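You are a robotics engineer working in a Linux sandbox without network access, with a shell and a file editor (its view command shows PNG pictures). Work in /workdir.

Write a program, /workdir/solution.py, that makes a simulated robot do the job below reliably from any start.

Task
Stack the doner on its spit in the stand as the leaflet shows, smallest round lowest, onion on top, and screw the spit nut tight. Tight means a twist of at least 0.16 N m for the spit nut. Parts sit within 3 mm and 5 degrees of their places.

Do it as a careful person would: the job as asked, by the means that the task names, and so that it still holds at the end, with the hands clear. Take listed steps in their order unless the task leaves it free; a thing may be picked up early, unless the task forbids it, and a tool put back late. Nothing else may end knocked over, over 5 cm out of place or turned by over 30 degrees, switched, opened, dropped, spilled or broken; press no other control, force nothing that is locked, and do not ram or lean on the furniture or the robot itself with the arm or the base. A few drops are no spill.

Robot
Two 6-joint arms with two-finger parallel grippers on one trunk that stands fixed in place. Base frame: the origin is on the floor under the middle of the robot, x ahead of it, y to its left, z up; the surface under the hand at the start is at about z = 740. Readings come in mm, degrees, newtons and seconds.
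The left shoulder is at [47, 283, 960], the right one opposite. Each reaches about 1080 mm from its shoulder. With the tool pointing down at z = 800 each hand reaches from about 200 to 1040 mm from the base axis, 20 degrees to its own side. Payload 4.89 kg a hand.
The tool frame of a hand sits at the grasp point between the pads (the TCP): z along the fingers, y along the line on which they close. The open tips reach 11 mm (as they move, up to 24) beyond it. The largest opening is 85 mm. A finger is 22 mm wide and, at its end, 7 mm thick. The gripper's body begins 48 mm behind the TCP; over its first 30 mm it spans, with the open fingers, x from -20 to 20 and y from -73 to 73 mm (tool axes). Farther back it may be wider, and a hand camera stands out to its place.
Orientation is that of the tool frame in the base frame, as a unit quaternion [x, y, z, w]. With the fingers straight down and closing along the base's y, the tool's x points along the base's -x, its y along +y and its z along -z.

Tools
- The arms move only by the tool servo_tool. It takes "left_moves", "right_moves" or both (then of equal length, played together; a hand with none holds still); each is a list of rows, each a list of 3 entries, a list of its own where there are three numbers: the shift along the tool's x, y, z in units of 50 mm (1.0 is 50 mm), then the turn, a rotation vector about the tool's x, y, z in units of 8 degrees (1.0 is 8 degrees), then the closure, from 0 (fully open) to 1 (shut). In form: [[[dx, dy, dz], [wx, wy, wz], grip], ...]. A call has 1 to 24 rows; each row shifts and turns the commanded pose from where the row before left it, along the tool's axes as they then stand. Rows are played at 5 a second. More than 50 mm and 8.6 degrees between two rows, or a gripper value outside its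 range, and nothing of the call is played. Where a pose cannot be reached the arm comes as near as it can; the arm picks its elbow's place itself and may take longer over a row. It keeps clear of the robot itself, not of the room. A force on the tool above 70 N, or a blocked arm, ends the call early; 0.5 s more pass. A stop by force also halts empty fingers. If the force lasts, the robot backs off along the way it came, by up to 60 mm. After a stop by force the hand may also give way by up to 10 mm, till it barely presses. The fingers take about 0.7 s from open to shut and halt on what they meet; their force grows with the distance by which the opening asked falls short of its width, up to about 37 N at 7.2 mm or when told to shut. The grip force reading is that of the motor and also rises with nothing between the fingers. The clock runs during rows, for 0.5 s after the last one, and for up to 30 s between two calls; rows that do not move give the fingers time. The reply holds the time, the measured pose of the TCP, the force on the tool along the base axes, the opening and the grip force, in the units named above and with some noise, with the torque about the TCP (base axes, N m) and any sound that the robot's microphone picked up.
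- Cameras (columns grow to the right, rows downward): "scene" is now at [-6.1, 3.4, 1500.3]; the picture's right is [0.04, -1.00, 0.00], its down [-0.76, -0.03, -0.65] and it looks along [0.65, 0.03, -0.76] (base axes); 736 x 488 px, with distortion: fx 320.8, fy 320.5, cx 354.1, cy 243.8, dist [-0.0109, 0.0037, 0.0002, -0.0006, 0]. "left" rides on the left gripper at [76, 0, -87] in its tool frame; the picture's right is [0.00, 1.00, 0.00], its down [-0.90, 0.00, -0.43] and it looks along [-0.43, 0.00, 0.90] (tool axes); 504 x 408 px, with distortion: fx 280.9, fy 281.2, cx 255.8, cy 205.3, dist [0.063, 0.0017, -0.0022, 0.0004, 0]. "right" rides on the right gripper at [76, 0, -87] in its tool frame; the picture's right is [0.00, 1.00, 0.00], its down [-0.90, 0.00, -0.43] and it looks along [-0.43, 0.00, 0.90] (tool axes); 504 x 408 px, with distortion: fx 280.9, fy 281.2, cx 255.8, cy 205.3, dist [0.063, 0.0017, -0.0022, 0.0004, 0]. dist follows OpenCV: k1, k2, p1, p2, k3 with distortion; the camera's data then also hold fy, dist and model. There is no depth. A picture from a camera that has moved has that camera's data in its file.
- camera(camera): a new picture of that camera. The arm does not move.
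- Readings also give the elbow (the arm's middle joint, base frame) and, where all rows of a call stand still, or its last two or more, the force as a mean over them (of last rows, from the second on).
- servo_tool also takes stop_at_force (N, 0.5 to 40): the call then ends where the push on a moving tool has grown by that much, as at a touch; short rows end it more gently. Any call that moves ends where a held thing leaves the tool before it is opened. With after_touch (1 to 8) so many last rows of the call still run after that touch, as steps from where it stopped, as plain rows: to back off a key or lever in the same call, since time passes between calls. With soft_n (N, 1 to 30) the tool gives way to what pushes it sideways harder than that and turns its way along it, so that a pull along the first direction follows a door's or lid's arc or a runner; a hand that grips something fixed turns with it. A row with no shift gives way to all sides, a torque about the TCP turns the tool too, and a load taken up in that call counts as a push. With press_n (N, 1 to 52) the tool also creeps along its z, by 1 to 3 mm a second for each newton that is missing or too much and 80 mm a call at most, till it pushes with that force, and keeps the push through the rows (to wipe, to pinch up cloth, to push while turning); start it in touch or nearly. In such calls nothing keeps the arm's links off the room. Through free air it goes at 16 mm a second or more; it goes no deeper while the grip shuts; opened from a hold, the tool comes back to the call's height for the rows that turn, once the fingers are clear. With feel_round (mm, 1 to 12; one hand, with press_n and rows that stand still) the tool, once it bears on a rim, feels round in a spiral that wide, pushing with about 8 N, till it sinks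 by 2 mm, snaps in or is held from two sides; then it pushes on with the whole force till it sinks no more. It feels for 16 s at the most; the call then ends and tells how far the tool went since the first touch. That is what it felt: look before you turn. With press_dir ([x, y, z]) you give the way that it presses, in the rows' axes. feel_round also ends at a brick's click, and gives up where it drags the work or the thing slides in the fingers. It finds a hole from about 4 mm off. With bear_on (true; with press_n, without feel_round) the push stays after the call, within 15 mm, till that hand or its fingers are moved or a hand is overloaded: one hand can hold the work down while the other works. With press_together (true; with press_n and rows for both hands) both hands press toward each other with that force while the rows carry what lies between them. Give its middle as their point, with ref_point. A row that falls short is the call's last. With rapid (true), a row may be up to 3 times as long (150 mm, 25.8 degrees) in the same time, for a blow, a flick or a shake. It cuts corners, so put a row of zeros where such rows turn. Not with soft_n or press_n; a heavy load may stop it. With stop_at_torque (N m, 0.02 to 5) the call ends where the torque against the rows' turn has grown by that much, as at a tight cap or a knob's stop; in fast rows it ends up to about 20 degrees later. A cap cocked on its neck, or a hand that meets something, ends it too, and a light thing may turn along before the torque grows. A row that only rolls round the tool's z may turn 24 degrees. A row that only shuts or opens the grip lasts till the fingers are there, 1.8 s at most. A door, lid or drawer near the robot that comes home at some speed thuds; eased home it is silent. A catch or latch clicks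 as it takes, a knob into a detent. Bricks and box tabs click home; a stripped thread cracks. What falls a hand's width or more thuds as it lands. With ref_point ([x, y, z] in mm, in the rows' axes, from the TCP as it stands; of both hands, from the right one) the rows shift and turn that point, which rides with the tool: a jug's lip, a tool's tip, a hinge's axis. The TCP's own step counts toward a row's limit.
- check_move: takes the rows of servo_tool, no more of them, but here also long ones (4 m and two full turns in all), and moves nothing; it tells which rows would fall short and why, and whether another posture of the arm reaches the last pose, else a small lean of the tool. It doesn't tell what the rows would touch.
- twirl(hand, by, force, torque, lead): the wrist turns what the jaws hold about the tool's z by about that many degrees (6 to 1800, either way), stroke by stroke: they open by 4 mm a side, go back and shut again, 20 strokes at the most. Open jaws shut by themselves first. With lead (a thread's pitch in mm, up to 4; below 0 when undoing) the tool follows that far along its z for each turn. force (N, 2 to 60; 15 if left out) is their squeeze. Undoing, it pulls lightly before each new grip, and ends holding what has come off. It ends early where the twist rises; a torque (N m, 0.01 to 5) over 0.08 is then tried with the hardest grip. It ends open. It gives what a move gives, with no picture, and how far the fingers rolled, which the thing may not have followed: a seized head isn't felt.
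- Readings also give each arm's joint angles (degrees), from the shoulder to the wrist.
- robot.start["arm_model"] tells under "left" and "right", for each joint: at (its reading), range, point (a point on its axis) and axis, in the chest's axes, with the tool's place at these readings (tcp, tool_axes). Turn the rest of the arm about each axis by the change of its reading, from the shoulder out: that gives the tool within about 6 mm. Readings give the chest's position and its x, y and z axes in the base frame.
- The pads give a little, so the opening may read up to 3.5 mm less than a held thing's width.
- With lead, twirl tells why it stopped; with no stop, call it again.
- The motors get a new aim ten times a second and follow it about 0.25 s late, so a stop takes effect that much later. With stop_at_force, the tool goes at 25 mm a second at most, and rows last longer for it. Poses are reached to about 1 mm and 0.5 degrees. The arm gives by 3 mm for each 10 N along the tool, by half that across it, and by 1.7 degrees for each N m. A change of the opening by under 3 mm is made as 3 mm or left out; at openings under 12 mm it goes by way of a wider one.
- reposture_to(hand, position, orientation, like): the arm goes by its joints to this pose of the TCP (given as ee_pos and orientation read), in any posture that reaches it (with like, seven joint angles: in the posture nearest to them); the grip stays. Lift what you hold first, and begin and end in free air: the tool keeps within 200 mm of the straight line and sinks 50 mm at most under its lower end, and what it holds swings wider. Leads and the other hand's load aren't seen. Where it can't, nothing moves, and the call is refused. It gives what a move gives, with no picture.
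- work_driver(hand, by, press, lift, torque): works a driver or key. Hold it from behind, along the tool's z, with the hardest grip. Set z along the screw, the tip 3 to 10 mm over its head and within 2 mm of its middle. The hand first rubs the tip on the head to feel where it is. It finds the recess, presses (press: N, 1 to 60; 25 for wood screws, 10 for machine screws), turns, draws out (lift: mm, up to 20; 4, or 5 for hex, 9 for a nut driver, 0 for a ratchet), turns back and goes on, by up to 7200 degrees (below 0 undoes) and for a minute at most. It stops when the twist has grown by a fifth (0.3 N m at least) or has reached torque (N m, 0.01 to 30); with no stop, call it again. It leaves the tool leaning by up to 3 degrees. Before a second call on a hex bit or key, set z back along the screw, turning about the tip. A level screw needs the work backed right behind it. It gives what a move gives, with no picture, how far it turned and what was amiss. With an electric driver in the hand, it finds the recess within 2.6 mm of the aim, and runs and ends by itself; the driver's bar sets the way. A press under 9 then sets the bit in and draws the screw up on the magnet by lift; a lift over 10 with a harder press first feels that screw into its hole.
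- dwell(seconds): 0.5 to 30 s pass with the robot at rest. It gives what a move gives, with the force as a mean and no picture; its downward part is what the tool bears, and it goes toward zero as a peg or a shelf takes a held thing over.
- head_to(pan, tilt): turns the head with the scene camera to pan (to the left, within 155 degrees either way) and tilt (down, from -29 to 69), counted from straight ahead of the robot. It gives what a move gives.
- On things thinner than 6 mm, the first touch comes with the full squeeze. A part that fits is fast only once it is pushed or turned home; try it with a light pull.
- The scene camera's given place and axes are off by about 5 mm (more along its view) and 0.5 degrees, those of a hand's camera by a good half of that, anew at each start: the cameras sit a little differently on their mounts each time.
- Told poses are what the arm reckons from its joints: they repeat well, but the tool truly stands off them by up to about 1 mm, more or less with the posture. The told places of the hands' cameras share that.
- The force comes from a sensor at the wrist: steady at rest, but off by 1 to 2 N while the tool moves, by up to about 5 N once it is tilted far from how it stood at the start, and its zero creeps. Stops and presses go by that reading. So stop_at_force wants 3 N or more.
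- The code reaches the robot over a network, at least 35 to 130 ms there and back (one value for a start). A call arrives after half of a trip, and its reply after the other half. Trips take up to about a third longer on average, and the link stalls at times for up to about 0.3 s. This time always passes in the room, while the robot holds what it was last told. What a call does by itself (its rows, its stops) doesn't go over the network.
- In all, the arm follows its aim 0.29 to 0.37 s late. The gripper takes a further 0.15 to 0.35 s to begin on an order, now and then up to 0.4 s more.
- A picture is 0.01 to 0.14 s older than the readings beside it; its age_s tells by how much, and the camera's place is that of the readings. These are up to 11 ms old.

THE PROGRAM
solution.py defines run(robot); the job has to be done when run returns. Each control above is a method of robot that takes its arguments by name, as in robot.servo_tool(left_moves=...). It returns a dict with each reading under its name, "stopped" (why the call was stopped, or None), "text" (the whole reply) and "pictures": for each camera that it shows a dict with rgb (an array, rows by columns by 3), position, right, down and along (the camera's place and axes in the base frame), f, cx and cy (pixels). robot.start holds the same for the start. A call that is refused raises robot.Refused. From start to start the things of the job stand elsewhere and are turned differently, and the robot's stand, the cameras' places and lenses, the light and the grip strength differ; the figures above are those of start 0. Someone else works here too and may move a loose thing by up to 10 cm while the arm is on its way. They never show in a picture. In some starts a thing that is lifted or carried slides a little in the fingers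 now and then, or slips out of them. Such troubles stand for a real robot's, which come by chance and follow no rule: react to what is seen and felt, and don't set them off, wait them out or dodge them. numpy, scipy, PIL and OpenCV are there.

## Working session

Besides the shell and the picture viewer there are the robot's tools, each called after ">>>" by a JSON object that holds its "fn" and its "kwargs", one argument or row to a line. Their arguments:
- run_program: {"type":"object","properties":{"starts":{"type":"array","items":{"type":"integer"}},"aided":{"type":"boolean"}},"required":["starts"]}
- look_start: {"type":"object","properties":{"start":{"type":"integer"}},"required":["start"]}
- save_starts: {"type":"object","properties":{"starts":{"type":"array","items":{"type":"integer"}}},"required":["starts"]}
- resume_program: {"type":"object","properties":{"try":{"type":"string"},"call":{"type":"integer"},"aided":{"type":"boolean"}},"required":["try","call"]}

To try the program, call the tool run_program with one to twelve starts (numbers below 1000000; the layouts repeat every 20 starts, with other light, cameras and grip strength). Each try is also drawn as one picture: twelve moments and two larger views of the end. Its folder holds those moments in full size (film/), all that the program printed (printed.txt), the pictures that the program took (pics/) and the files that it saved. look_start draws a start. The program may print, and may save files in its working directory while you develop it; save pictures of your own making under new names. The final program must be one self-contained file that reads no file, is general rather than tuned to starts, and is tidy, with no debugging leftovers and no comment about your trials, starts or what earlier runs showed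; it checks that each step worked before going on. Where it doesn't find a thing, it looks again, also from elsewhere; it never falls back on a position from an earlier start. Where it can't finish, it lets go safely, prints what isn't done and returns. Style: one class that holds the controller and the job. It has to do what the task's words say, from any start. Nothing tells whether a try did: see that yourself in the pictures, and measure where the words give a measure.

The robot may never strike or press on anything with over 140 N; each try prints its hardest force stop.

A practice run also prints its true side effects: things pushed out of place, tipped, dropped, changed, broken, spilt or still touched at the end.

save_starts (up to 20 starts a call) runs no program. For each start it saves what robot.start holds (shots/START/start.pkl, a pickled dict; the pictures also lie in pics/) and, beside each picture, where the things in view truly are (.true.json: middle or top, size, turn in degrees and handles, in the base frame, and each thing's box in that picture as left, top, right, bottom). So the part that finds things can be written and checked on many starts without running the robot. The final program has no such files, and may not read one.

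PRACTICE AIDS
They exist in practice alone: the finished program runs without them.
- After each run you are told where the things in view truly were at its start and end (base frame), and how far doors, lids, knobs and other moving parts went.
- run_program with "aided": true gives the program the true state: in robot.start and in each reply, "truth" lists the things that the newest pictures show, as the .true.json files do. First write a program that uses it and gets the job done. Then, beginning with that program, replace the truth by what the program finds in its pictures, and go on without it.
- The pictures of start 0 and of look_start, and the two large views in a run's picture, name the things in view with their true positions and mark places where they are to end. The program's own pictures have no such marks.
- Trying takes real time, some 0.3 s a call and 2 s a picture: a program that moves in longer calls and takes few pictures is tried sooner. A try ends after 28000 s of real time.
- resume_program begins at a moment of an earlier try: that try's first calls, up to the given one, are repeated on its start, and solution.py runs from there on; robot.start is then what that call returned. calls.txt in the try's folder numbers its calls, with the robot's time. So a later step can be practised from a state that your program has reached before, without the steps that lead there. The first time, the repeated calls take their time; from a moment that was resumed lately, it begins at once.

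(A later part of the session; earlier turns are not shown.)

```bash
cd /workdir/dev && ls && cat build.sh && cat p1.py
```

```text
base.py
build.sh
cal1.py
cal2.py
cases.py
clear.py
dbg.py
dry.py
fit.py
loc.py
m1.py
m2.py
m3.py
m4.py
m5.py
mont.py
off.py
p1.bak12
p1.bak13
p1.py
p2.bak12
p2.bak13
p2.py
p3.bak12
p3.bak13
p3.py
sum.sh
t1.py
t10.py
t11.py
t12.py
t13.py
t2.py
t3.py
t4.py
t5.py
t6.py
t7.py
t8.py
t9.py
vis.py
z.py
#!/bin/bash
cd /workdir/dev
if [ "$1" = final ]; then cat p1.py p2.py p3.py > ../solution.py; else cat p1.py p2.py p3.py dbg.py > ../solution.py; fi
python3 -m py_compile ../solution.py && wc -l ../solution.py
"""Stacks a doner on its spit as the leaflet shows and screws the spit nut tight.

Lengths are in mm, angles in degrees, forces in N. The stand's frame has its origin on the table
under the socket. A part's own z axis points up once it is on the spit.
"""
from functools import lru_cache
from types import SimpleNamespace

import cv2
import numpy as np
from scipy.optimize import least_squares
from scipy.spatial.transform import Rotation

SIDE = {"left": 1, "right": -1}
OTHER = {"left": "right", "right": "left"}
X, Y, Z = np.eye(3)
DOWN = np.diag([-1.0, 1.0, -1.0])
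OPEN = 85.0
CAMERA_AT = np.array([76.0, 0.0, -87.0])
CAMERA_ALONG = np.array([-0.43, 0.0, 0.903])
CAMERA_BODY = np.array([(x, y, z) for x in (40, 102) for y in (-24, 24) for z in (-125, -75)], float)
SHOULDER = np.array([60.0, 420.0, 960.0])
UPPER_ARM, FOREARM, WRIST_ASIDE, WRIST_LINK, WRIST_BEHIND = 425.0, 392.0, 134.0, 100.0, 242.0
TRUNK = (np.array([0, 0, 975.0]), np.eye(3), (130, 330, 125))

TABLE = 740.0
TRAVEL = 300.0              # heights from here on count from the table
STAND_HALF, STAND_TOP = 79.4, 6.0
SOCKET_TOP, SOCKET_FLOOR = 48.0, 8.0
SPIT_LENGTH, COLLAR = 234.0, (48.0, 56.0)
SPIT_TIP = SOCKET_FLOOR + SPIT_LENGTH
SPIT_ON_REST, NUT_ON_TIP, NUT_DOWN = 28.0, 250.7, 241.7
RACK_FLOOR, RACK_WALL, SLOT_PITCH = 5.0, 42.0, 62.0
ROUNDS = (("small lamb", 44), ("small chicken", 50), ("medium lamb", 56),
          ("medium chicken", 62), ("large lamb", 68), ("large chicken", 74))
HUES = {"lamb": (-12, 17, 0.36), "chicken": (20, 44, 0.36),     # from, to, least saturation
        "onion": (-80, -12, 0.13), "brass": (25, 60, 0.45)}
THREAD_PITCH, TWIST = 1.5, 0.27
TRIES = 7


def turn(vector):
    return Rotation.from_rotvec(np.asarray(vector, float), degrees=True).as_matrix()


def turn_vector(matrix):
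    return Rotation.from_matrix(matrix).as_rotvec(degrees=True)


def unit(vector):
    return vector / (np.linalg.norm(vector, axis=-1, keepdims=True) + 1e-12)


def swing(a, b):
    """The shortest turn that takes direction a to direction b."""
    axis = np.cross(a, b)
    return turn(unit(axis) * np.degrees(np.arctan2(np.linalg.norm(axis), a @ b)))


def lean(axis):
    return np.degrees(np.arccos(np.clip(axis[2], -1, 1)))


def frames_along(directions):
    """Axes whose z points along each of the directions."""
    first = unit(np.cross(directions, (0.36, 0.48, 0.8)))
    return np.stack([first, np.cross(directions, first), directions], -1)


def tool_axes(closing, fingers):
    return np.c_[np.cross(closing, fingers), closing, fingers]


def square(size):
    return np.ones((int(size) | 1,) * 2, np.uint8)


def box(low, high):
    return np.array([[x, y, z] for x in (low[0], high[0]) for y in (low[1], high[1])
                     for z in (low[2], high[2])], float)


def lathe(*profile):
    a = np.linspace(0, 2 * np.pi, 72, endpoint=False)
    return np.concatenate([np.c_[r * np.cos(a), r * np.sin(a), np.full(len(a), z)] for r, z in profile])


def grid(*spans):
    """All combinations of offsets, each span given as (reach, step) or 0."""
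    axes = [np.arange(-s[0], s[0] + 1e-6, s[1]) if s else [0.0] for s in spans]
    return np.stack(np.meshgrid(*axes, indexing="ij"), -1).reshape(-1, len(spans))


def make_part(name, colour, solids, radius, height, width, **more):
    """A part as convex solids about its middle. The fingers meet it at its width and close as far as squeeze.
    Marks are rings that show on its faces, and foot is a ring of another colour on its underside. Trust tells how
    true its outline is, and up to the height sunk something hides it. Match is 0 while its place is not known."""
    random, shapes = np.random.default_rng(0), solids[:1] * 2 + solids
    a, b = np.concatenate([random.choice(solid, (120 // len(shapes), 2)) for solid in shapes]).transpose(1, 0, 2)
    points = a + random.uniform(0, 1, (len(a), 1)) ** (1 if height > 2 * radius else 3) * (b - a)
    usual = dict(squeeze=0.0, hole=0.0, marks=[], foot=None, trust=1.0, sunk=-10.0,
                 at=None, axes=np.eye(3), match=0.0, slot=None, grasp=None, in_hand=None)
    return SimpleNamespace(name=name, colour=colour, solids=solids, radius=radius, height=height, width=width,
                           size=max(radius, height / 2), points=points, **{**usual, **more})


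def make_disc(name, colour, solid, radius, height, hole, **more):
    marks = [lathe((hole, side * height / 2)) for side in (-1, 1)]
    return make_part(name, colour, [solid], radius, height, height, hole=hole, marks=marks, **more)


def placed(part, at, axes, **changes):
    """A copy of a part at another place."""
    return SimpleNamespace(**{**vars(part), "at": np.array(at, float), "axes": axes, **changes})


def make_parts():
    """The parts in the leaflet's order."""
    bar = np.r_[box((-4.5, -4.5, 0), (4.5, 4.5, 208)), box((-6, -6, 1.5), (6, 6, 202))]
    collar = lathe((18, COLLAR[0]), (18, COLLAR[1]))
    thread = lathe((4.8, 208), (4.8, 232.5), (3.5, SPIT_LENGTH))
    spit = make_part("spit", None, [s - Z * SPIT_LENGTH / 2 for s in (bar, collar, thread)], 18, SPIT_LENGTH, 12)
    plate = make_disc("plate", None, lathe((49.7, -2), (49.7, 2)), 50, 4, 8.9)
    rounds = [make_disc(name + " round", name.split()[1], lathe((r - 3, -10), (r - 1, -8), (r - 1, 8), (r - 3, 10)),
                        r, 22, 10.7, trust=0.15, squeeze=16.5 - (r - 44) / 10) for name, r in ROUNDS]
    dome = lathe((26, -13), (26.4, -6), (25.4, 1), (20.9, 8), (14.8, 12.4))
    onion = make_part("onion", "onion", [dome], 27, 26, 54, squeeze=48, trust=0.6, foot=("grey", lathe((22, -13))),
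                      marks=[lathe(ring) for ring in ((14.9, 12.4), (9.2, 12.4), (9.2, -13))])
    lobes = np.radians([a + b for a in range(0, 360, 60) for b in (-7, 0, 7)])
    knob = np.array([[r * np.cos(a), r * np.sin(a), z] for a in lobes for r, z in ((21.1, -5.4), (21.1, 8.8), (19, 12))])
    nut = make_part("nut", "black", [knob, lathe((14, -13.7), (14, -5.4))], 21, 27.4, 42, foot=("brass", lathe((10, -13.7))))
    return [spit, plate, *rounds, onion, nut]


def option(cost, at, axes, opening, run=0, **more):
    """A pose that a hand might take with its fingers that far open, coming from at + run."""
    return SimpleNamespace(cost=cost, at=at, axes=axes, opening=opening, run=run * np.ones(3), **more)


def finger_solids(width):
    """The gripper's fingers and palm at an opening, as convex solids in the tool frame."""
    angle = np.arcsin((width / 2 - 5.7) / 57.5)
    drop, crank = 57.5 * np.cos(angle) - 77.5, np.radians(40) - angle
    knuckle = (37 + 31.7 * np.cos(crank - 0.12), -83.5 + 31.7 * np.sin(crank - 0.12))
    half = width / 2
    pad = [(11, half, drop + 44.5), (11, half + 7.5, drop + 44.5), (11, half + 15, drop + 14),
           (11, half + 15, drop), (11, half, drop)]
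    link = [(14, half + 2, drop + 6), (14, half + 31, drop - 2), (14, *knuckle), (19, 8, -72)]
    solids = [box((-17, -38, -90), (17, 38, -48))]
    for shape in (pad, link):
        for side in (-1, 1):
            solids.append(np.array([(s * x, side * y, z) for x, y, z in shape for s in (-1, 1)]))
    return solids


def hand_boxes(at, axes, width):
    """A gripper with its camera and its wrist as obstacles."""
    spans = [(solid.min(0), solid.max(0)) for solid in finger_solids(width) + [CAMERA_BODY]]
    return [(at + axes @ (low + high) / 2, axes, (high - low) / 2) for low, high in spans] + \
           [(at - 190 * axes[:, 2], axes, (48, 100))]


@lru_cache
def hand_points(width):
    """Points on a gripper, its camera and its wrist in the tool frame, each with a radius."""
    solids = finger_solids(width) + [CAMERA_BODY]
    points = np.unique(np.concatenate([(s[:, None] + s).reshape(-1, 3) / 2 for s in solids]).round(), axis=0)
    return np.r_[np.c_[points, np.zeros(len(points))], [(0, 0, -z, 43) for z in range(115, 240, 15)]]


def arm_at(hand, flipped, at, axes):
    """The degrees that the arm's joints have left at a pose of the tool, and balls that cover wrist and forearm."""
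    side = SIDE[hand]
    shoulder = SHOULDER * (1, side, 1)
    wrist = at - WRIST_BEHIND * axes[:, 2] - shoulder
    bearing = np.arctan2(wrist[1], wrist[0]) + side * np.arcsin(min(1, WRIST_ASIDE / np.hypot(*wrist[:2])))
    ahead, across = np.array([np.cos(bearing), np.sin(bearing), 0]), np.array([-np.sin(bearing), np.cos(bearing), 0])
    link = unit(np.cross(axes[:, 2], across)) * (-1 if flipped else 1)
    joint = wrist - WRIST_LINK * link
    out, up = joint @ ahead, joint[2]
    elbow = np.arccos(np.clip((out ** 2 + up ** 2 - UPPER_ARM ** 2 - FOREARM ** 2) / (2 * UPPER_ARM * FOREARM), -1, 1))
    lift = np.arctan2(out, up) - np.arctan2(FOREARM * np.sin(elbow), UPPER_ARM + FOREARM * np.cos(elbow))
    bend = (np.degrees(lift + elbow - np.arctan2(link @ ahead, link[2])) + 166.5) % 360 - 76.5
    swivel, roll = np.degrees(np.arccos(np.clip([abs(axes[:, 2] @ across), -link @ axes[:, 0]], -1, 1)))
    slack = min(np.degrees(elbow) / 2 - 1, 160 - np.degrees(elbow), bend + 66, 273 - bend, swivel - 10, 175 - roll)
    end = joint + side * WRIST_ASIDE * across
    forearm = unit(UPPER_ARM * (np.sin(lift) * ahead + np.cos(lift) * Z) - end)
    balls = [wrist + 20 * link, wrist - 40 * link, joint - 20 * side * across, (joint + end) / 2,
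             *(end + np.outer(np.arange(0, FOREARM, 65), forearm))]
    return slack, np.c_[balls + shoulder, np.full(len(balls), 50.0)]


def distance(points, obstacle):
    """From points to a box of three half sizes or a cylinder of two, given with its middle and axes."""
    at, axes, half = obstacle
    local = np.abs((points - at) @ axes)
    if len(half) == 2:
        local = np.stack([np.hypot(local[..., 0], local[..., 1]), local[..., 2]], -1)
    beyond = local - half
    return np.linalg.norm(np.maximum(beyond, 0), axis=-1) + np.minimum(beyond.max(-1), 0)


class DonerJob:
    def __init__(self, robot):
        self.robot = robot
        self.now = robot.start
        self.aim = {hand: self.pose(hand) for hand in SIDE}
        self.opening = dict.fromkeys(SIDE, OPEN)
        self.flipped = dict.fromkeys(SIDE, False)
        self.held = dict.fromkeys(SIDE)
        self.mount = {camera: np.zeros(6) for camera in ("scene", *SIDE)}
        self.white = {camera: np.ones(3) for camera in self.mount}
        self.parts = make_parts()
        self.spit, self.plate, *self.rounds, self.onion, self.nut = self.parts
        self.done = []
        self.origin, self.yaw = np.array([0, 0, TABLE]), 0.0
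        self.fixtures = []
        self.balanced = set()
        self.way_back = dict.fromkeys(SIDE)
        self.failures = 0
        self.random = np.random.default_rng(0)

    # ------------------------------------------------------------------ moving

    def pose(self, hand):
        return (np.array(self.now[hand + "_ee_pos"], float),
                Rotation.from_quat(self.now[hand + "_orientation"]).as_matrix())

    def at(self, x, y, z):
        """A point of the stand's frame in the base frame."""
        return self.origin + turn(Z * self.yaw) @ np.array([x, y, z], float)

    def in_stand_frame(self, point):
        return (point - self.origin) @ turn(Z * self.yaw)

    def nearer_hand(self, point):
        return "left" if self.in_stand_frame(point)[1] > 40 else "right"

    def tool(self, heading, pitch, roll=0):
        """Fingers pitched up from straight down toward a heading of the stand's frame."""
        return turn(Z * (self.yaw + heading)) @ turn(-Y * pitch) @ DOWN @ turn(Z * roll)

    def play(self, hand, rows, **options):
        """Plays (shift, turn) rows and keeps track of the commanded pose. Tells whether they were stopped."""
        closure = float(np.clip(1 - self.opening[hand] / OPEN, 0, 1))
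        for first in range(0, len(rows), 24):
            batch = rows[first:first + 24]
            moves = [[(shift / 50).tolist(), (spin / 8).tolist(), closure] for shift, spin in batch]
            self.now = self.robot.servo_tool(**{hand + "_moves": moves}, **options)
            at, axes = self.aim[hand]
            for shift, spin in batch:
                at, axes = at + axes @ shift, axes @ turn(spin)
            true_at, true_axes = self.pose(hand)
            trust = 1.0 if self.now["stopped"] or np.linalg.norm(true_at - at) > 6 else 0.25
            self.aim[hand] = (at + trust * (true_at - at), axes @ turn(trust * turn_vector(axes.T @ true_axes)))
            if self.held[hand] and not self.holds(hand):
                part, self.held[hand] = self.held[hand], None
                part.at = true_at + true_axes @ part.in_hand[0]
                raise RuntimeError(f"the {part.name} slipped out of the fingers")
            if self.now["stopped"]:
                return True
        return False

    def rest(self, hand, rows=1):
        self.play(hand, [(np.zeros(3), np.zeros(3))] * rows)

    def move(self, hand, *goals, step=45, settle=False, **options):
        """Goes through (position, axes) goals in straight lines, never winding the wrist past its stop."""
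        home = self.tool(0, 60, 180) if self.flipped[hand] else self.tool(0, 0)

        def split(axes):
            tilt = swing(home[:, 2], axes[:, 2])
            return np.r_[turn_vector(tilt), turn_vector((tilt @ home).T @ axes)[2]]

        rows, (at, axes) = [], self.aim[hand]
        for goal, goal_axes in goals:
            start, a, b = at, split(axes), split(goal_axes)
            count = int(max(np.linalg.norm(goal - at) / step, np.linalg.norm(turn_vector(axes.T @ goal_axes)) / 8.4))
            for count in range(count + 1, count + 60):
                shares = np.linspace(0, 1, count + 1)[:, None]
                path = [turn(c[:3]) @ home @ turn(Z * c[3]) for c in a + shares * (b - a)]
                spins = [turn_vector(p.T @ q) for p, q in zip(path, path[1:])]
                if np.linalg.norm(spins, axis=1).max() < 8.5:
                    break
            rows += [(p.T @ (goal - start) / count, spin) for p, spin in zip(path, spins)]
            at, axes = goal, goal_axes
        if settle:
            rows.append((np.zeros(3), np.zeros(3)))
        stopped = self.play(hand, rows, **options)
        if not options and (stopped or np.linalg.norm(self.pose(hand)[0] - at) > 8):
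            raise RuntimeError(f"the {hand} hand did not get to its goal: {self.now['stopped'] or 'out of reach'}")
        return stopped

    def shift(self, hand, by, **options):
        at, axes = self.aim[hand]
        return self.move(hand, (at + by, axes), **options)
< truncated lines 344-364 >
... hand, flipped):
        return self.at(-170, SIDE[hand] * 380, TRAVEL + 20), self.tool(0, 55, 180) if flipped else self.tool(0, 0)

    def slack(self, hand, at, axes):
        return arm_at(hand, self.flipped[hand], at, axes)[0]

    def above(self, hand, at, axes):
        """The pose over this one at which the hand travels clear of everything, set aside if that is out of reach."""
        top = np.r_[at[:2], max(at[2], TABLE + TRAVEL)]
        tops = top + sorted(grid((195, 15), (195, 15), 0), key=np.linalg.norm)
        return next((point for point in tops if self.slack(hand, point, axes) > 4), top), axes

    def rise(self, hand):
        return self.above(hand, *self.aim[hand])

    def travel(self, hand, at, axes, **options):
        """Goes up, across and down to a pose."""
        self.move(hand, self.rise(hand), self.above(hand, at, axes), (at, axes), **options)

    def park(self, hand):
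        at, axes = self.waiting_pose(hand, self.flipped[hand])
        if np.linalg.norm(at - self.aim[hand][0]) > 3:
            self.move(hand, self.rise(hand), (at, axes))

    def set_wrist(self, hand, flipped):
        """Flipped, the wrist rides above the tool, so that the tool can be level just over the table."""
        if self.flipped[hand] != flipped:
            self.park(hand)
            at, axes = self.waiting_pose(hand, flipped)
            like = list(self.now[hand + "_joint angles"])
            like[4:] = (-10, -90, 0) if flipped else (100, 90, 0)
            self.now = self.robot.reposture_to(hand=hand, position=at.tolist(), like=like,
                                               orientation=Rotation.from_matrix(axes).as_quat().tolist())
            self.aim[hand] = self.pose(hand)
            self.flipped[hand] = self.now[hand + "_joint angles"][5] < 0
            if self.flipped[hand] != flipped:
                raise RuntimeError(f"the {hand} wrist did not turn over")

    # ------------------------------------------------------------------ seeing

    def look(self, camera):
        return self.make_view(camera, self.robot.camera(camera=camera)["pictures"][camera])

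    def viewpoint(self, hand, target, heading, pitch, roll, distance):
        """The pose that has the target in the middle of the picture, drawn toward the shoulder if out of reach."""
        for k in range(12):
            axes = self.tool(heading - 4 * k * SIDE[hand], pitch + 3 * k, roll)
            at = target - axes @ (CAMERA_AT + (distance + 12 * k) * CAMERA_ALONG)
            if self.slack(hand, at, axes) > 8:
                break
        return at, axes

    def look_at(self, hand, target, *attitude):
        self.move(hand, self.viewpoint(hand, target, *attitude), settle=True)
        return self.look(hand)

    def make_view(self, camera, shot):
        view = SimpleNamespace(
            camera=camera, rgb=cv2.GaussianBlur((shot["rgb"] * self.white[camera]).astype(np.float32), (0, 0), 0.7),
            told=(np.array(shot["position"], float), np.array([shot["right"], shot["down"], shot["along"]], float)),
            focal=np.array([shot["f"], shot.get("fy", shot["f"])]), centre=np.array([shot["cx"], shot["cy"]]),
            dist=np.array(shot.get("dist", np.zeros(5)), float), masks={})
        self.remount(view, self.mount[camera])
        view.hidden = np.zeros(view.rgb.shape[:2], np.uint8)
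        for hand in SIDE:
            at, axes = self.pose(hand)
            solids = finger_solids(self.now[hand + "_width"])
            if hand != camera:
                solids += [lathe((42, -80), (42, -290)), CAMERA_BODY]
            for solid in solids:
                points = solid @ axes.T + at
                if ((points - view.at) @ view.axes[2]).min() > 5:
                    view.hidden |= self.paint(view, [points])
        view.hidden = cv2.dilate(view.hidden, square(5))
        view.hidden[[0, 1, 2, -3, -2, -1]] = view.hidden[:, [0, 1, 2, -3, -2, -1]] = 1
        return view

    @staticmethod
    def remount(view, mount):
        """Corrects the camera's told place by a shift and a turn in its own axes."""
        view.at, view.axes = view.told[0] + mount[:3] @ view.told[1], turn(mount[3:]).T @ view.told[1]

    @staticmethod
    def project(view, points):
        c = (points - view.at) @ view.axes.T
        x, y = np.moveaxis(c[..., :2] / np.maximum(c[..., 2:], 1), -1, 0)
        k1, k2, p1, p2, k3 = view.dist
        r = np.minimum(x * x + y * y, 3)
        return np.stack([x * k + 2 * p1 * x * y + p2 * (r + 2 * x * x),
                         y * k + p1 * (r + 2 * y * y) + 2 * p2 * x * y], -1) * view.focal + view.centre

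    @staticmethod
    def on_level(view, pixels, height):
        """Where the rays of these pixels meet the level at that height over the table."""
        ideal = (np.array(pixels, float).reshape(-1, 1, 2) - view.centre) / view.focal
        ideal = cv2.undistortPoints(ideal, np.eye(3), view.dist).reshape(-1, 2)
        rays = np.c_[ideal, np.ones(len(ideal))] @ view.axes
        return view.at + rays * ((TABLE + height - view.at[2]) / np.minimum(rays[:, 2:], -1e-3))

    @staticmethod
    def sample(image, pixels, outside=0):
        rows, columns = image.shape[:2]
        u, v = np.moveaxis(np.rint(pixels).astype(int), -1, 0)
        values = image[np.clip(v, 0, rows - 1), np.clip(u, 0, columns - 1)]
        values[(u < 0) | (u >= columns) | (v < 0) | (v >= rows)] = outside
        return values

    def paint(self, view, solids):
        """The pixels that convex solids, given in the base frame, cover."""
        image = np.zeros(view.rgb.shape[:2], np.uint8)
        for points in solids:
            pixels = np.clip(self.project(view, points), -2000, 2000).astype(np.float32)
            cv2.fillConvexPoly(image, np.rint(cv2.convexHull(pixels) * 16).astype(np.int32), 1, shift=4)
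        return image

    def cover(self, view, part):
        return self.paint(view, [solid @ part.axes.T + part.at for solid in part.solids])

    @staticmethod
    def mask(view, colour):
        """The pixels of a colour: that of a part, green for the table or grey for metal and paper."""
        if colour not in view.masks:
            hue, saturation, value = cv2.split(cv2.cvtColor(view.rgb, cv2.COLOR_RGB2HSV))
            green = (hue > 75) & (hue < 170) & (saturation > 0.15)
            light = np.median(value[green]) if green.any() else value.mean()
            if colour == "green":
                found = green
            elif colour == "grey":
                found = ~green & (saturation < 0.3) & (value > 0.6 * light)
            elif colour == "black":
                found = (saturation < 0.4) & (value < np.where(green, 0.5, 0.6) * light)
            else:
                low, high, least = HUES[colour]
                found = ((hue - low) % 360 < high - low) & (saturation > least) & (value > 0.2 * light)
            view.masks[colour] = cv2.morphologyEx(found.astype(np.uint8), cv2.MORPH_CLOSE, square(3))
        return view.masks[colour]

    def outline(self, view, part, marks=False):
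        """Visible points of a part's outline: in its own frame, as pixels, their outward normals and their weights."""
        found = []
        facing = unit(view.at - part.at) @ part.axes[:, 2]
        marks = [ring for ring in part.marks if marks and facing * np.sign(ring[0, 2]) > 0.4]
        for index, solid in enumerate(part.solids + marks):
            world = solid @ part.axes.T + part.at
            c = (world - view.at) @ view.axes.T
            ring = cv2.convexHull((1000 * c[:, :2] / np.maximum(c[:, 2:], 1)).astype(np.float32), returnPoints=False)[:, 0]
            start, side = solid[ring], solid[np.roll(ring, -1)] - solid[ring]
            corners = self.project(view, world[ring])
            lengths = np.clip(np.linalg.norm(np.roll(corners, -1, 0) - corners, axis=1), 1e-6, 600)
            ends = np.r_[0, np.cumsum(lengths)]
            along = np.arange(0, ends[-1], 2.0)
            k = np.searchsorted(ends, along, "right") - 1
            points = start[k] + side[k] * ((along - ends[k]) / lengths[k])[:, None]
            pixels = self.project(view, points @ part.axes.T + part.at)
            ahead = unit(self.project(view, (points + 0.01 * side[k]) @ part.axes.T + part.at) - pixels)
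            hidden = view.hidden
            if index < len(part.solids) > 1:
                hidden = hidden | self.paint(view, [s @ part.axes.T + part.at for s in part.solids if s is not solid])
            keep = (self.sample(hidden, pixels, 1) == 0) & (points @ part.axes[2] + part.at[2] > TABLE + part.sunk)
            weights = np.full(keep.sum(), part.trust if index < len(part.solids) else 1.0)
            found.append((points[keep], pixels[keep], np.c_[ahead[:, 1], -ahead[:, 0]][keep], weights))
        return [np.concatenate(column) for column in zip(*found)]

    @staticmethod
    def edges(view, pixels, normals, reach):
        """For each pixel, the offset along its normal to the clearest edge nearby, and that edge's strength."""
        if not len(pixels):
            return np.zeros(0), np.zeros(0)
        offsets = np.arange(-reach - 2, reach + 2.01, 0.5)
        taps = (pixels[:, None] + offsets[:, None] * normals[:, None]).astype(np.float32)
        profile = cv2.remap(view.rgb, taps[..., 0], taps[..., 1], cv2.INTER_LINEAR, borderMode=cv2.BORDER_REPLICATE)
        slope, offsets = np.linalg.norm(profile[:, :-4] - profile[:, 4:], axis=2), offsets[2:-2]
        k = np.argmax((slope * np.exp(-0.5 * (offsets / (1.2 * reach)) ** 2))[:, 2:-2], 1) + 2
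        each = np.arange(len(k))
        k += (slope[each, k + 1] > slope[each, k]).astype(int) - (slope[each, k - 1] > slope[each, k])
        a, b, c = slope[each, k - 1], slope[each, k], slope[each, k + 1]
        return offsets[k] + 0.5 * np.clip((a - c) / (2 * np.minimum(a - 2 * b + c, -1e-6)), -1, 1), b

    def sweep(self, views, part, frame, offsets):
        """Moves the part to the best of many offsets (shift and turn, in the frame's axes). Gives its score."""
        ats = part.at + offsets[:, :3] @ frame.T
        turns = Rotation.from_rotvec(offsets[:, 3:] @ frame.T, degrees=True).as_matrix() @ part.axes
        score, total = np.zeros(len(offsets)), 1e-6
        for view in views:
            points, _, normals, _ = (column[::2] for column in self.outline(view, part))
            weights = 1 / (np.abs(normals @ normals.T) ** 8).sum(1) ** 0.7
            pixels = self.project(view, points @ turns.transpose(0, 2, 1) + ats[:, None])
            inner, outer = pixels - 1.5 * normals, pixels + 1.5 * normals
            contrast = np.linalg.norm(self.sample(view.rgb, inner) - self.sample(view.rgb, outer), axis=2)
            gain = np.minimum(contrast / 25, 1)
            if part.colour:
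                mask = self.mask(view, part.colour)
                gain = (gain + self.sample(mask, inner - 2 * normals) + 1 - self.sample(mask, outer)) / 3
            score += np.where(self.sample(view.hidden, pixels, 1), 0.5 if part.colour else 0.3, gain) @ weights
            total += weights.sum()
        best = np.argmax(score)
        part.at, part.axes = ats[best], turns[best]
        return score[best] / total

    def match_edges(self, view, part, reach, bias=0.0):
        """Pairs the part's outline with the nearest clear edges. Also tells which points are on theirs already."""
        points, pixels, normals, weights = self.outline(view, part, marks=True)
        offset, strength = self.edges(view, pixels + bias, normals, reach)
        goal = pixels + bias + offset[:, None] * normals
        return (view, points, goal, normals, weights * (strength > 6)), (strength > 6) & (abs(offset) < 1.5 / weights ** 0.3)

    def gaps(self, match, at, axes, bias=0.0):
        view, points, goal, normals, weights = match
        gaps = ((self.project(view, points @ axes.T + at) + bias - goal) * normals).sum(1)
        return 0.5 * np.arcsinh(weights * gaps / 0.5)

    def fit(self, views, part, frame, freedom):
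        """Fits the part's outline to the edges. Freedom is the likely error in shift and turn along the frame's
        axes; of several pictures each may be off by a pixel. Gives the share of the outline that lies on an edge."""
        at, axes, doubt = part.at, part.axes, 0.7 if len(views) > 1 else 0.0

        def place(values):
            offset = values[:6] * freedom
            part.at, part.axes = at + frame @ offset[:3], turn(frame @ offset[3:]) @ axes
            return doubt * values[6:].reshape(-1, 2)

        def misses(values):
            return np.concatenate([self.gaps(match, part.at, part.axes, bias)
                                   for bias, match in zip(place(values), matches)] + [values])

        values = np.zeros(6 + 2 * len(views))
        for reach in (4, 3, 2.5, 2.5):
            matches, close = zip(*(self.match_edges(view, part, reach, bias) for view, bias in zip(views, place(values))))
            values = least_squares(misses, values, max_nfev=12).x
        place(values)
        close = np.concatenate(close)
        return close.sum() / max(len(close), 20)

    @staticmethod
    def blobs(view, mask, least):
        """Each patch of a mask as its pixels and their middle."""
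        mask = cv2.morphologyEx(mask & (1 - view.hidden), cv2.MORPH_OPEN, square(3))
        count, labels, stats, middles = cv2.connectedComponentsWithStats(mask)
        return [(labels == i, middles[i]) for i in range(1, count) if stats[i, cv2.CC_STAT_AREA] >= least]

    def overlap(self, view, part, blob):
        cover = (cv2.erode(self.cover(view, part), square(3)) > 0) & (view.hidden == 0)
        return (cover & blob).sum() / max((cover | blob).sum(), 1)

    def find_slab(self, view, middle, reach, size, margin, angles):
        """Finds a grey rectangle with green table all round it. Gives its score, middle and turn."""
        cell = 4.0
        spots = grid((reach, cell), (reach, cell), 0).reshape(int(2 * reach / cell) + 1, -1, 3)
        inner = tuple(int(s / cell) | 1 for s in size[::-1])
        gap, outer = (tuple(n + 2 * int(m / cell) for n in inner) for m in (margin, margin + 12))
        best = (-1.0, middle, 0.0)
        for angle in angles:
            points = spots @ turn(Z * angle).T + middle
            pixels = self.project(view, points)
            grey, green = (self.sample(self.mask(view, c) & (1 - view.hidden), pixels).astype(np.float32)
                           for c in ("grey", "green"))
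            ring = cv2.boxFilter(green, -1, outer, normalize=False) - cv2.boxFilter(green, -1, gap, normalize=False)
            score = cv2.blur(grey, inner) * (ring / (np.prod(outer) - np.prod(gap))) ** 2
            score = cv2.GaussianBlur(score, (0, 0), 1)
            peak = np.unravel_index(np.argmax(score), score.shape)
            if score[peak] > best[0]:
                best = (float(score[peak]), points[peak], float(angle))
        return best
```

```bash
cd /workdir/dev && cat p2.py
```

```text
    # ------------------------------------------------------------------ finding things

    def scene_views(self):
        """Pictures of the head camera: as it stands, then turned to other sides."""
        yield self.look("scene")
        pan, tilt = self.now["head pan, tilt"]
        for other in (pan - 20, pan + 20, pan):
            self.robot.head_to(pan=other, tilt=tilt)
            self.now = self.robot.dwell(seconds=0.5)
            yield self.look("scene")

    def stand_in(self, view):
        """The stand's base plate as this picture shows it, or None."""
        if view.camera == "scene":
            search = (self.on_level(view, view.centre, STAND_TOP)[0], 560, (150, 150), 8, np.arange(-44, 45, 4))
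        else:
            search = (self.at(0, 0, STAND_TOP), 160, (150, 150), 8, self.yaw + np.arange(-4, 5, 2))
        score, at, yaw = self.find_slab(view, *search)
        stand = make_part("stand", None, [box((-STAND_HALF, -STAND_HALF, 0), (STAND_HALF, STAND_HALF, 0))], 0, 0, 0)
        stand.at, stand.axes = at, turn(Z * yaw)
        self.sweep([view], stand, np.eye(3), grid((6, 2), (6, 2), 0, 0, 0, (3, 1.5)))
        if score < 0.2 or self.fit([view], stand, np.eye(3), (5, 5, 0 if view.camera == "scene" else 4, 0, 0, 3)) < 0.4:
            return None
        if view.camera not in self.balanced:
            colour = np.median(view.rgb[self.cover(view, stand) > 0], axis=0)
            self.white[view.camera] = colour.mean() / colour
            self.balanced.add(view.camera)
        return stand

    def find_stand(self):
        for view in self.scene_views():
            stand = self.stand_in(view)
            if stand:
                self.origin, self.yaw = np.r_[stand.at[:2], TABLE], turn_vector(stand.axes)[2]
                return
        raise RuntimeError("the stand is not in sight")

    def calibrate(self, hand, attitudes):
        """Views the stand from several sides and solves for its place and for the camera's on its mount."""
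        views = []
        self.move(hand, self.rise(hand), (self.at(-120, SIDE[hand] * 60, TRAVEL), self.aim[hand][1]))
        for attitude in attitudes:
            view = self.look_at(hand, self.at(0, 0, 20), *attitude)
            stand = self.stand_in(view)
            if stand:
                views.append((view, stand))
                self.origin, self.yaw = np.r_[stand.at[:2], TABLE], turn_vector(stand.axes)[2]
        self.park(hand)
        if len(views) < 3:
            raise RuntimeError(f"the {hand} camera does not see the stand")
        return self.solve_mount(hand, views)

    def solve_mount(self, hand, views):
        def misses(values):
            for view, _ in views:
                self.remount(view, values[3:])
            gaps = [self.gaps(match, np.r_[values[:2], TABLE + STAND_TOP], turn(Z * values[2])) for match in matches]
            return np.concatenate(gaps + [values[3:6] / 3, values[6:] / 0.3])

        values = np.r_[self.origin[:2], self.yaw, np.zeros(6)]
        for _ in range(3):
            matches = [self.match_edges(view, stand, 2)[0] for view, stand in views]
            values = least_squares(misses, values).x
            for _, stand in views:
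                stand.at, stand.axes = np.r_[values[:2], TABLE + STAND_TOP], turn(Z * values[2])
        self.mount[hand] = values[3:]
        return values[:3]

    def find_rounds(self, view):
        """Matches each patch of meat with the round that would look as long, standing in a rack beside the stand."""
        frame = turn(Z * self.yaw)
        for colour in ("lamb", "chicken"):
            for blob, middle in self.blobs(view, self.mask(view, colour), 400):
                for part in self.rounds:
                    at = self.on_level(view, middle, RACK_FLOOR + part.radius)[0]
                    if part.colour != colour or abs(self.in_stand_frame(at)[0]) > 130:
                        continue
                    guess = placed(part, at, frame @ turn(X * 90), sunk=RACK_WALL)
                    self.sweep([view], guess, frame, grid((12, 2), (8, 1), 0, 0, 0, 0))
                    self.fit([view], guess, frame, (4, 4, 0, 0, 0, 0))
                    lengths = blob.any(1).sum() + 3, self.cover(view, guess).any(1).sum()
                    match = min(lengths) / max(lengths)
                    if match > max(0.93, part.match) and self.overlap(view, guess, blob) > 0.55:
                        part.at, part.axes, part.match = guess.at, guess.axes, match

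    def find_plate(self, views):
        """Tries the free slots next to the rounds for the plate."""
        frame, found = turn(Z * self.yaw), [part for part in self.rounds if part.match]
        for part in found:
            for side in (-1, 1):
                at = np.r_[(part.at + side * SLOT_PITCH * frame[:, 1])[:2], TABLE + RACK_FLOOR + self.plate.radius]
                if min(np.linalg.norm((at - other.at)[:2]) for other in found) > SLOT_PITCH / 2:
                    guess = placed(self.plate, at, part.axes, sunk=RACK_WALL)
                    score = self.sweep(views, guess, frame, grid((1, 1), (3, 1), 0, 0, 0, 0))
                    if score > max(0.5, self.plate.match):
                        self.plate.at, self.plate.axes, self.plate.match = guess.at, guess.axes, score

    def survey_racks(self):
        """Looks at both sides of the stand until the plate and all rounds are found."""
        views, discs = [], [self.plate, *self.rounds]
        for y, slant in ((280, 20), (220, 10), (340, 30)):
            for hand, side in SIDE.items():
                attitude = (slant + 25, 180) if self.flipped[hand] else (slant - 25, 0)
                views.append(self.look_at(hand, self.at(-30, side * y, 60), 0, *attitude, 300))
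                self.find_rounds(views[-1])
            self.find_plate(views)
            if all(part.match for part in discs):
                break
        for part in discs:
            if part.match:
                part.slot = part.at, part.axes
                foot = np.r_[part.at[:2], TABLE]
                self.fixtures += [(foot, turn(Z * self.yaw), half) for half in ((60, 42, 4), (46, 22, 37))]

    def note_rest(self):
        """Notes the spit's rest under the spit as it lies."""
        along = unit(self.spit.axes[:, 2] * (1, 1, 0))
        foot, frame = np.r_[(self.spit.at - 11 * along)[:2], TABLE], np.c_[np.cross(along, Z), along, Z]
        self.fixtures += [(foot + y * along, frame, half)
                          for y, half in ((0, (17, 90, 4)), (-78, (15, 7, 36)), (78, (15, 7, 36)))]

    def furniture(self):
        stand = (STAND_HALF, STAND_HALF, STAND_TOP), (18, 18, SOCKET_TOP)
        return self.fixtures + [(self.origin, turn(Z * self.yaw), half) for half in stand]

    def spit_in(self, view):
        """The spit as it would lie on its rest in this picture, both ways round, if anything looks like it."""
        score, at, angle = self.find_slab(view, self.at(-130, 0, 20), 280, (24, 190), 20, np.arange(-90, 90, 5))
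        guesses = []
        for way in (0, 180):
            frame = turn(Z * (angle + way))
            guess = placed(self.spit, np.r_[at[:2], TABLE + SPIT_ON_REST], frame @ turn(X * 90))
            self.sweep([view], guess, frame, grid((14, 2), (24, 3), 0, 0, 0, (4.5, 1.5)))
            self.fit([view], guess, guess.axes, (3, 1, 3, 0, 2, 0))
            guesses.append(guess)
        return guesses if score > 0.5 else []

    def evidence(self, view, part, at):
        """For each pixel: 1 where it has the part's colour and no known thing explains it, -1 on the bare table.
        Also gives the pixels that have the colour of the part's foot."""
        scale = view.focal[0] / np.linalg.norm(at - view.at)
        own, foot = self.mask(view, part.colour or "grey"), None
        known = [solid @ other.axes.T + other.at for other in self.parts for solid in other.solids
                 if other is not part and other.match and other.colour == part.colour]
        if not part.colour:
            known += [box(np.negative(half), half) @ axes.T + middle for middle, axes, half in self.furniture()]
        known = cv2.dilate(self.paint(view, known), square(5))
        known |= cv2.morphologyEx(own, cv2.MORPH_OPEN, square(scale * (2 * part.radius + 6)))
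        if part.foot:
            near = cv2.morphologyEx(own, cv2.MORPH_DILATE if part is self.nut else cv2.MORPH_CLOSE, square(scale * 34))
            foot = self.mask(view, part.foot[0]) & near
            own = own | foot
        gain = np.where(own, 1.0 - known, np.where(self.mask(view, "green"), -1.0, -0.2))
        return np.where(view.hidden, 0, gain).astype(np.float32), foot

    def patches(self, view, part):
        """Places on the table where this picture has a patch that may be the part, the likeliest first."""
        found, level = [], min(part.height, part.radius) / 2
        mask = (self.evidence(view, part, self.on_level(view, view.centre, level)[0])[0] > 0).astype(np.uint8)
        for blob, middle in self.blobs(view, mask, 20):
            at = self.on_level(view, middle, level)[0]
            x, y, _ = self.in_stand_frame(at)
            area = blob.sum() * (np.linalg.norm(at - view.at) / view.focal[0]) ** 2
            fill = area / (12 * part.height if part is self.spit else 2.5 * part.radius ** 2)
            around = cv2.dilate(blob.astype(np.uint8), square(11)) > blob | view.hidden
            green = self.mask(view, "green")[around].sum() / max(around.sum(), 1)
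            if -330 < x < 280 and abs(y) < 700 and 0.08 < fill < 2.5 and (green > 0.1 or part.hole):
                away = 0 if part.at is None else np.linalg.norm((at - part.at)[:2])
                found.append((abs(np.log(fill)) - green + away / 200, at))
        return [at for _, at in sorted(found, key=lambda entry: entry[0])]

    def fill(self, views, evidence, part, ats, frames, blur):
        """How well the part at each of many poses fills the evidence, blurred that much."""
        world, scores = part.points @ frames.transpose(0, 2, 1) + ats[:, None], np.zeros(len(ats))
        for view, (gain, foot) in zip(views, evidence):
            soft = cv2.GaussianBlur(cv2.dilate(gain, square(1.5 * blur)), (0, 0), blur / 3)
            scores += self.sample(soft, self.project(view, world)).mean(1)
            if part.foot:
                ring = self.project(view, part.foot[1][::9] @ frames.transpose(0, 2, 1) + ats[:, None])
                facing = np.clip(3 * (unit(ats - view.at) * frames[..., 2]).sum(1), 0, 1)
                scores += 0.2 * facing * (2 * self.sample(foot, ring).mean(1) - 1)
        return scores / len(views)

    def swarm(self, views, evidence, part, at):
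        """The pose near a place that best fills the evidence, found by a shrinking swarm of guesses."""
        ats = np.r_[at[:2], TABLE + 0.7 * part.radius] + self.random.normal(0, (35, 35, 0.4 * part.radius), (3000, 3))
        ups = unit(self.random.normal(0, (1, 1, 0.1 if part is self.spit else 1), (3000, 3)))
        for blur in np.geomspace(min(part.size / 5, 14), 0.8, 14):
            frames = frames_along(ups)
            ats[:, 2] = np.maximum(ats[:, 2], TABLE - (frames[:, 2] @ part.points.T).min(1))
            best = np.tile(np.argsort(-self.fill(views, evidence, part, ats, frames, blur))[:60], 12)
            found = placed(part, ats[best[0]], frames[best[0]])
            ats = ats[best] + self.random.normal(0, blur, (len(best), 3))
            ups = unit(ups[best] + self.random.normal(0, 1.5 * blur / part.size, (len(best), 3)))
        return found

    def settle(self, views, evidence, guess):
        """Settles a rough pose on the edges, and notes as its match how well edges and colours then agree."""
        tilt, spin = 80 / guess.size, 10 if guess.name == "nut" else 0
        for size in (4, 3, 2, 1.2):
            offsets = self.random.normal(0, size, (500, 6)) * (1, 1, 1, tilt, tilt, spin)
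            contrast = self.sweep(views, guess, guess.axes, np.r_[np.zeros((1, 6)), offsets])
        share = self.fit(views, guess, guess.axes, (2, 2, 2, 3, 3, spin / 2))
        fill = self.fill(views, evidence, guess, guess.at[None], guess.axes[None], 1.0)[0]
        guess.match = (contrast + share + 0.5 * fill) / 2.5

    def views_around(self, part, at):
        """Pictures of a place from all sides, with what known things hide of it marked as hidden."""
        hand, views = self.nearer_hand(at), []
        self.set_wrist(hand, False)
        self.opening[hand] = OPEN
        obstacles = self.obstacles(part, at)
        for heading, pitch in ((-130, 0), (-60, 6), (0, 15), (60, 6), (130, 0)):
            heading += self.random.uniform(-5, 5) * min(self.failures, 4)
            poses = [(0.04 * farther + 0.2 * more, self.tool(heading * (1 - more / 25), pitch + more), farther)
                     for more in (0, 8, 16, 24) for farther in range(0, 200, 40)]
            best = self.clearest(hand, obstacles, [
                option(cost, at - axes @ (CAMERA_AT + (200 + part.size + farther) * CAMERA_ALONG), axes, OPEN)
                for cost, axes, farther in poses], margin=20)
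            if best.gap > 0:
                self.travel(hand, best.at, best.axes, settle=True)
                views.append(self.look(hand))
        for view in views:
            for other in (self.plate, *self.rounds):
                if other is not part and other.match and np.prod((np.array([view.at, at]) - other.at) @ other.axes[:, 2]) < 0:
                    view.hidden |= self.cover(view, other)
        return views

    def pose_in(self, views, part, at):
        """The pose of the part near a place that suits these pictures best."""
        evidence = [self.evidence(view, part, at) for view in views]
        guesses = [self.swarm(views, evidence, part, at) for _ in range(3)]
        if part is self.spit:
            guesses += [placed(part, guess.at, guess.axes @ turn(X * 180)) for guess in guesses]
            guesses += self.spit_in(views[len(views) // 2])
        if part.slot and np.linalg.norm((part.slot[0] - at)[:2]) < 120:
            guesses.append(placed(part, *part.slot, sunk=RACK_WALL))
        for guess in guesses:
            self.settle(views, evidence, guess)
        best = max(guesses, key=lambda guess: guess.match)
        up = best.axes[:, 2] * np.sign(best.axes[2, 2])
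        if lean(up) < (12 if part.foot else 3) and best.at[2] < TABLE + part.height / 2 + 3:
            best.at, best.axes = np.r_[best.at[:2], TABLE + part.height / 2], swing(up, Z) @ best.axes
        return best

    def sightings(self, part):
        """Places worth a closer look: by the head camera, where the part was last, then by the hands' cameras."""
        view = self.look("scene")
        places = self.patches(view, part)[:4]
        if part.at is not None:
            places.insert(2 if part.colour else 1, np.r_[part.at[:2], TABLE + part.radius / 2])
        elif part is self.spit:
            places = [guess.at for guess in self.spit_in(view)] + places
        yield from places
        for hand, side in SIDE.items():
            for x, y in ((-170, 150), (-170, 450), (20, 450), (20, 150)):
                self.set_wrist(hand, False)
                self.travel(hand, *self.viewpoint(hand, self.at(x, side * y, 0), 0, 0, 0, 450), settle=True)
                yield from self.patches(self.look(hand), part)[:2]
            self.park(hand)

    def locate(self, part):
        """Finds a part wherever and however it lies."""
        for hand in SIDE:
            self.park(hand)
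        tried = []
        for at in self.sightings(part):
            if all(np.linalg.norm((at - other)[:2]) > 45 for other in tried):
                tried.append(at)
                self.park(OTHER[self.nearer_hand(at)])
                views = self.views_around(part, at)
                guess = self.pose_in(views, part, at) if len(views) > 1 else None
                if guess and guess.match > 0.6:
                    part.at, part.axes, part.match = guess.at, guess.axes, guess.match
                    return
        raise LookupError(f"the {part.name} is nowhere in sight")

    def seat(self, part):
        """The height of a part's middle in the finished stack."""
        if part is self.spit:
            return SOCKET_FLOOR + SPIT_LENGTH / 2
        if part is self.nut:
            return NUT_DOWN
        below = self.parts[1:[other.name for other in self.parts].index(part.name)]
        return SOCKET_FLOOR + COLLAR[1] + sum(other.height for other in below) + part.height / 2

    def watch(self, hand, height=SPIT_TIP + 20):
        """Sets a free hand beside the stand, clear of the other's way, with its camera on the spit."""
        self.set_wrist(hand, True)
        at, axes = self.viewpoint(hand, self.at(0, 0, height), -SIDE[hand] * 60, 72, 180, 280)
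        if np.linalg.norm(at - self.aim[hand][0]) > 3:
            self.travel(hand, at, axes, settle=True)

    def measure_grasp(self, hand):
        """Finds with both hand cameras where the held part sits between the pads."""
        part, (at, axes) = self.held[hand], self.pose(hand)
        part.at, part.axes = at + axes @ part.in_hand[0], axes @ part.in_hand[1]
        views = [self.look(camera) for camera in SIDE]
        by_faces = abs(part.in_hand[1][1, 2]) > 0.9
        self.sweep(views, part, axes, grid((12, 1.5), 0, (12, 1.5), 0, 0 if by_faces else (12, 2), 0))
        if part is self.nut:
            self.sweep(views, part, part.axes, grid(0, 0, 0, 0, 0, (30, 5)))
        if self.fit(views, part, axes, (3, 0.5, 3, 1, 3, 4 if part is self.nut else 0.3)) > 0.3:
            part.in_hand = axes.T @ (part.at - at), axes.T @ part.axes

    def sits_on_stack(self, part, height):
        """Whether pictures from both hands show the part upright on the spit's axis, its middle at that height."""
        views = [self.look(camera) for camera in SIDE]
        guess = placed(part, self.at(0, 0, height), turn(Z * self.yaw), sunk=SOCKET_TOP)
        if part is self.nut:
            self.sweep(views, guess, np.eye(3), grid(0, 0, 0, 0, 0, (30, 3)))
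        share = self.fit(views, guess, np.eye(3), (2, 2, 2, 1.5, 1.5, 2 if part is self.nut else 0))
        off = guess.at - self.at(0, 0, height)
        if share < 0.55 or np.hypot(*off[:2]) > 4.5 or abs(off[2]) > 4.5 or lean(guess.axes[:, 2]) > 5:
            return False
        part.at, part.axes, part.match = guess.at, guess.axes, share
        return True
```

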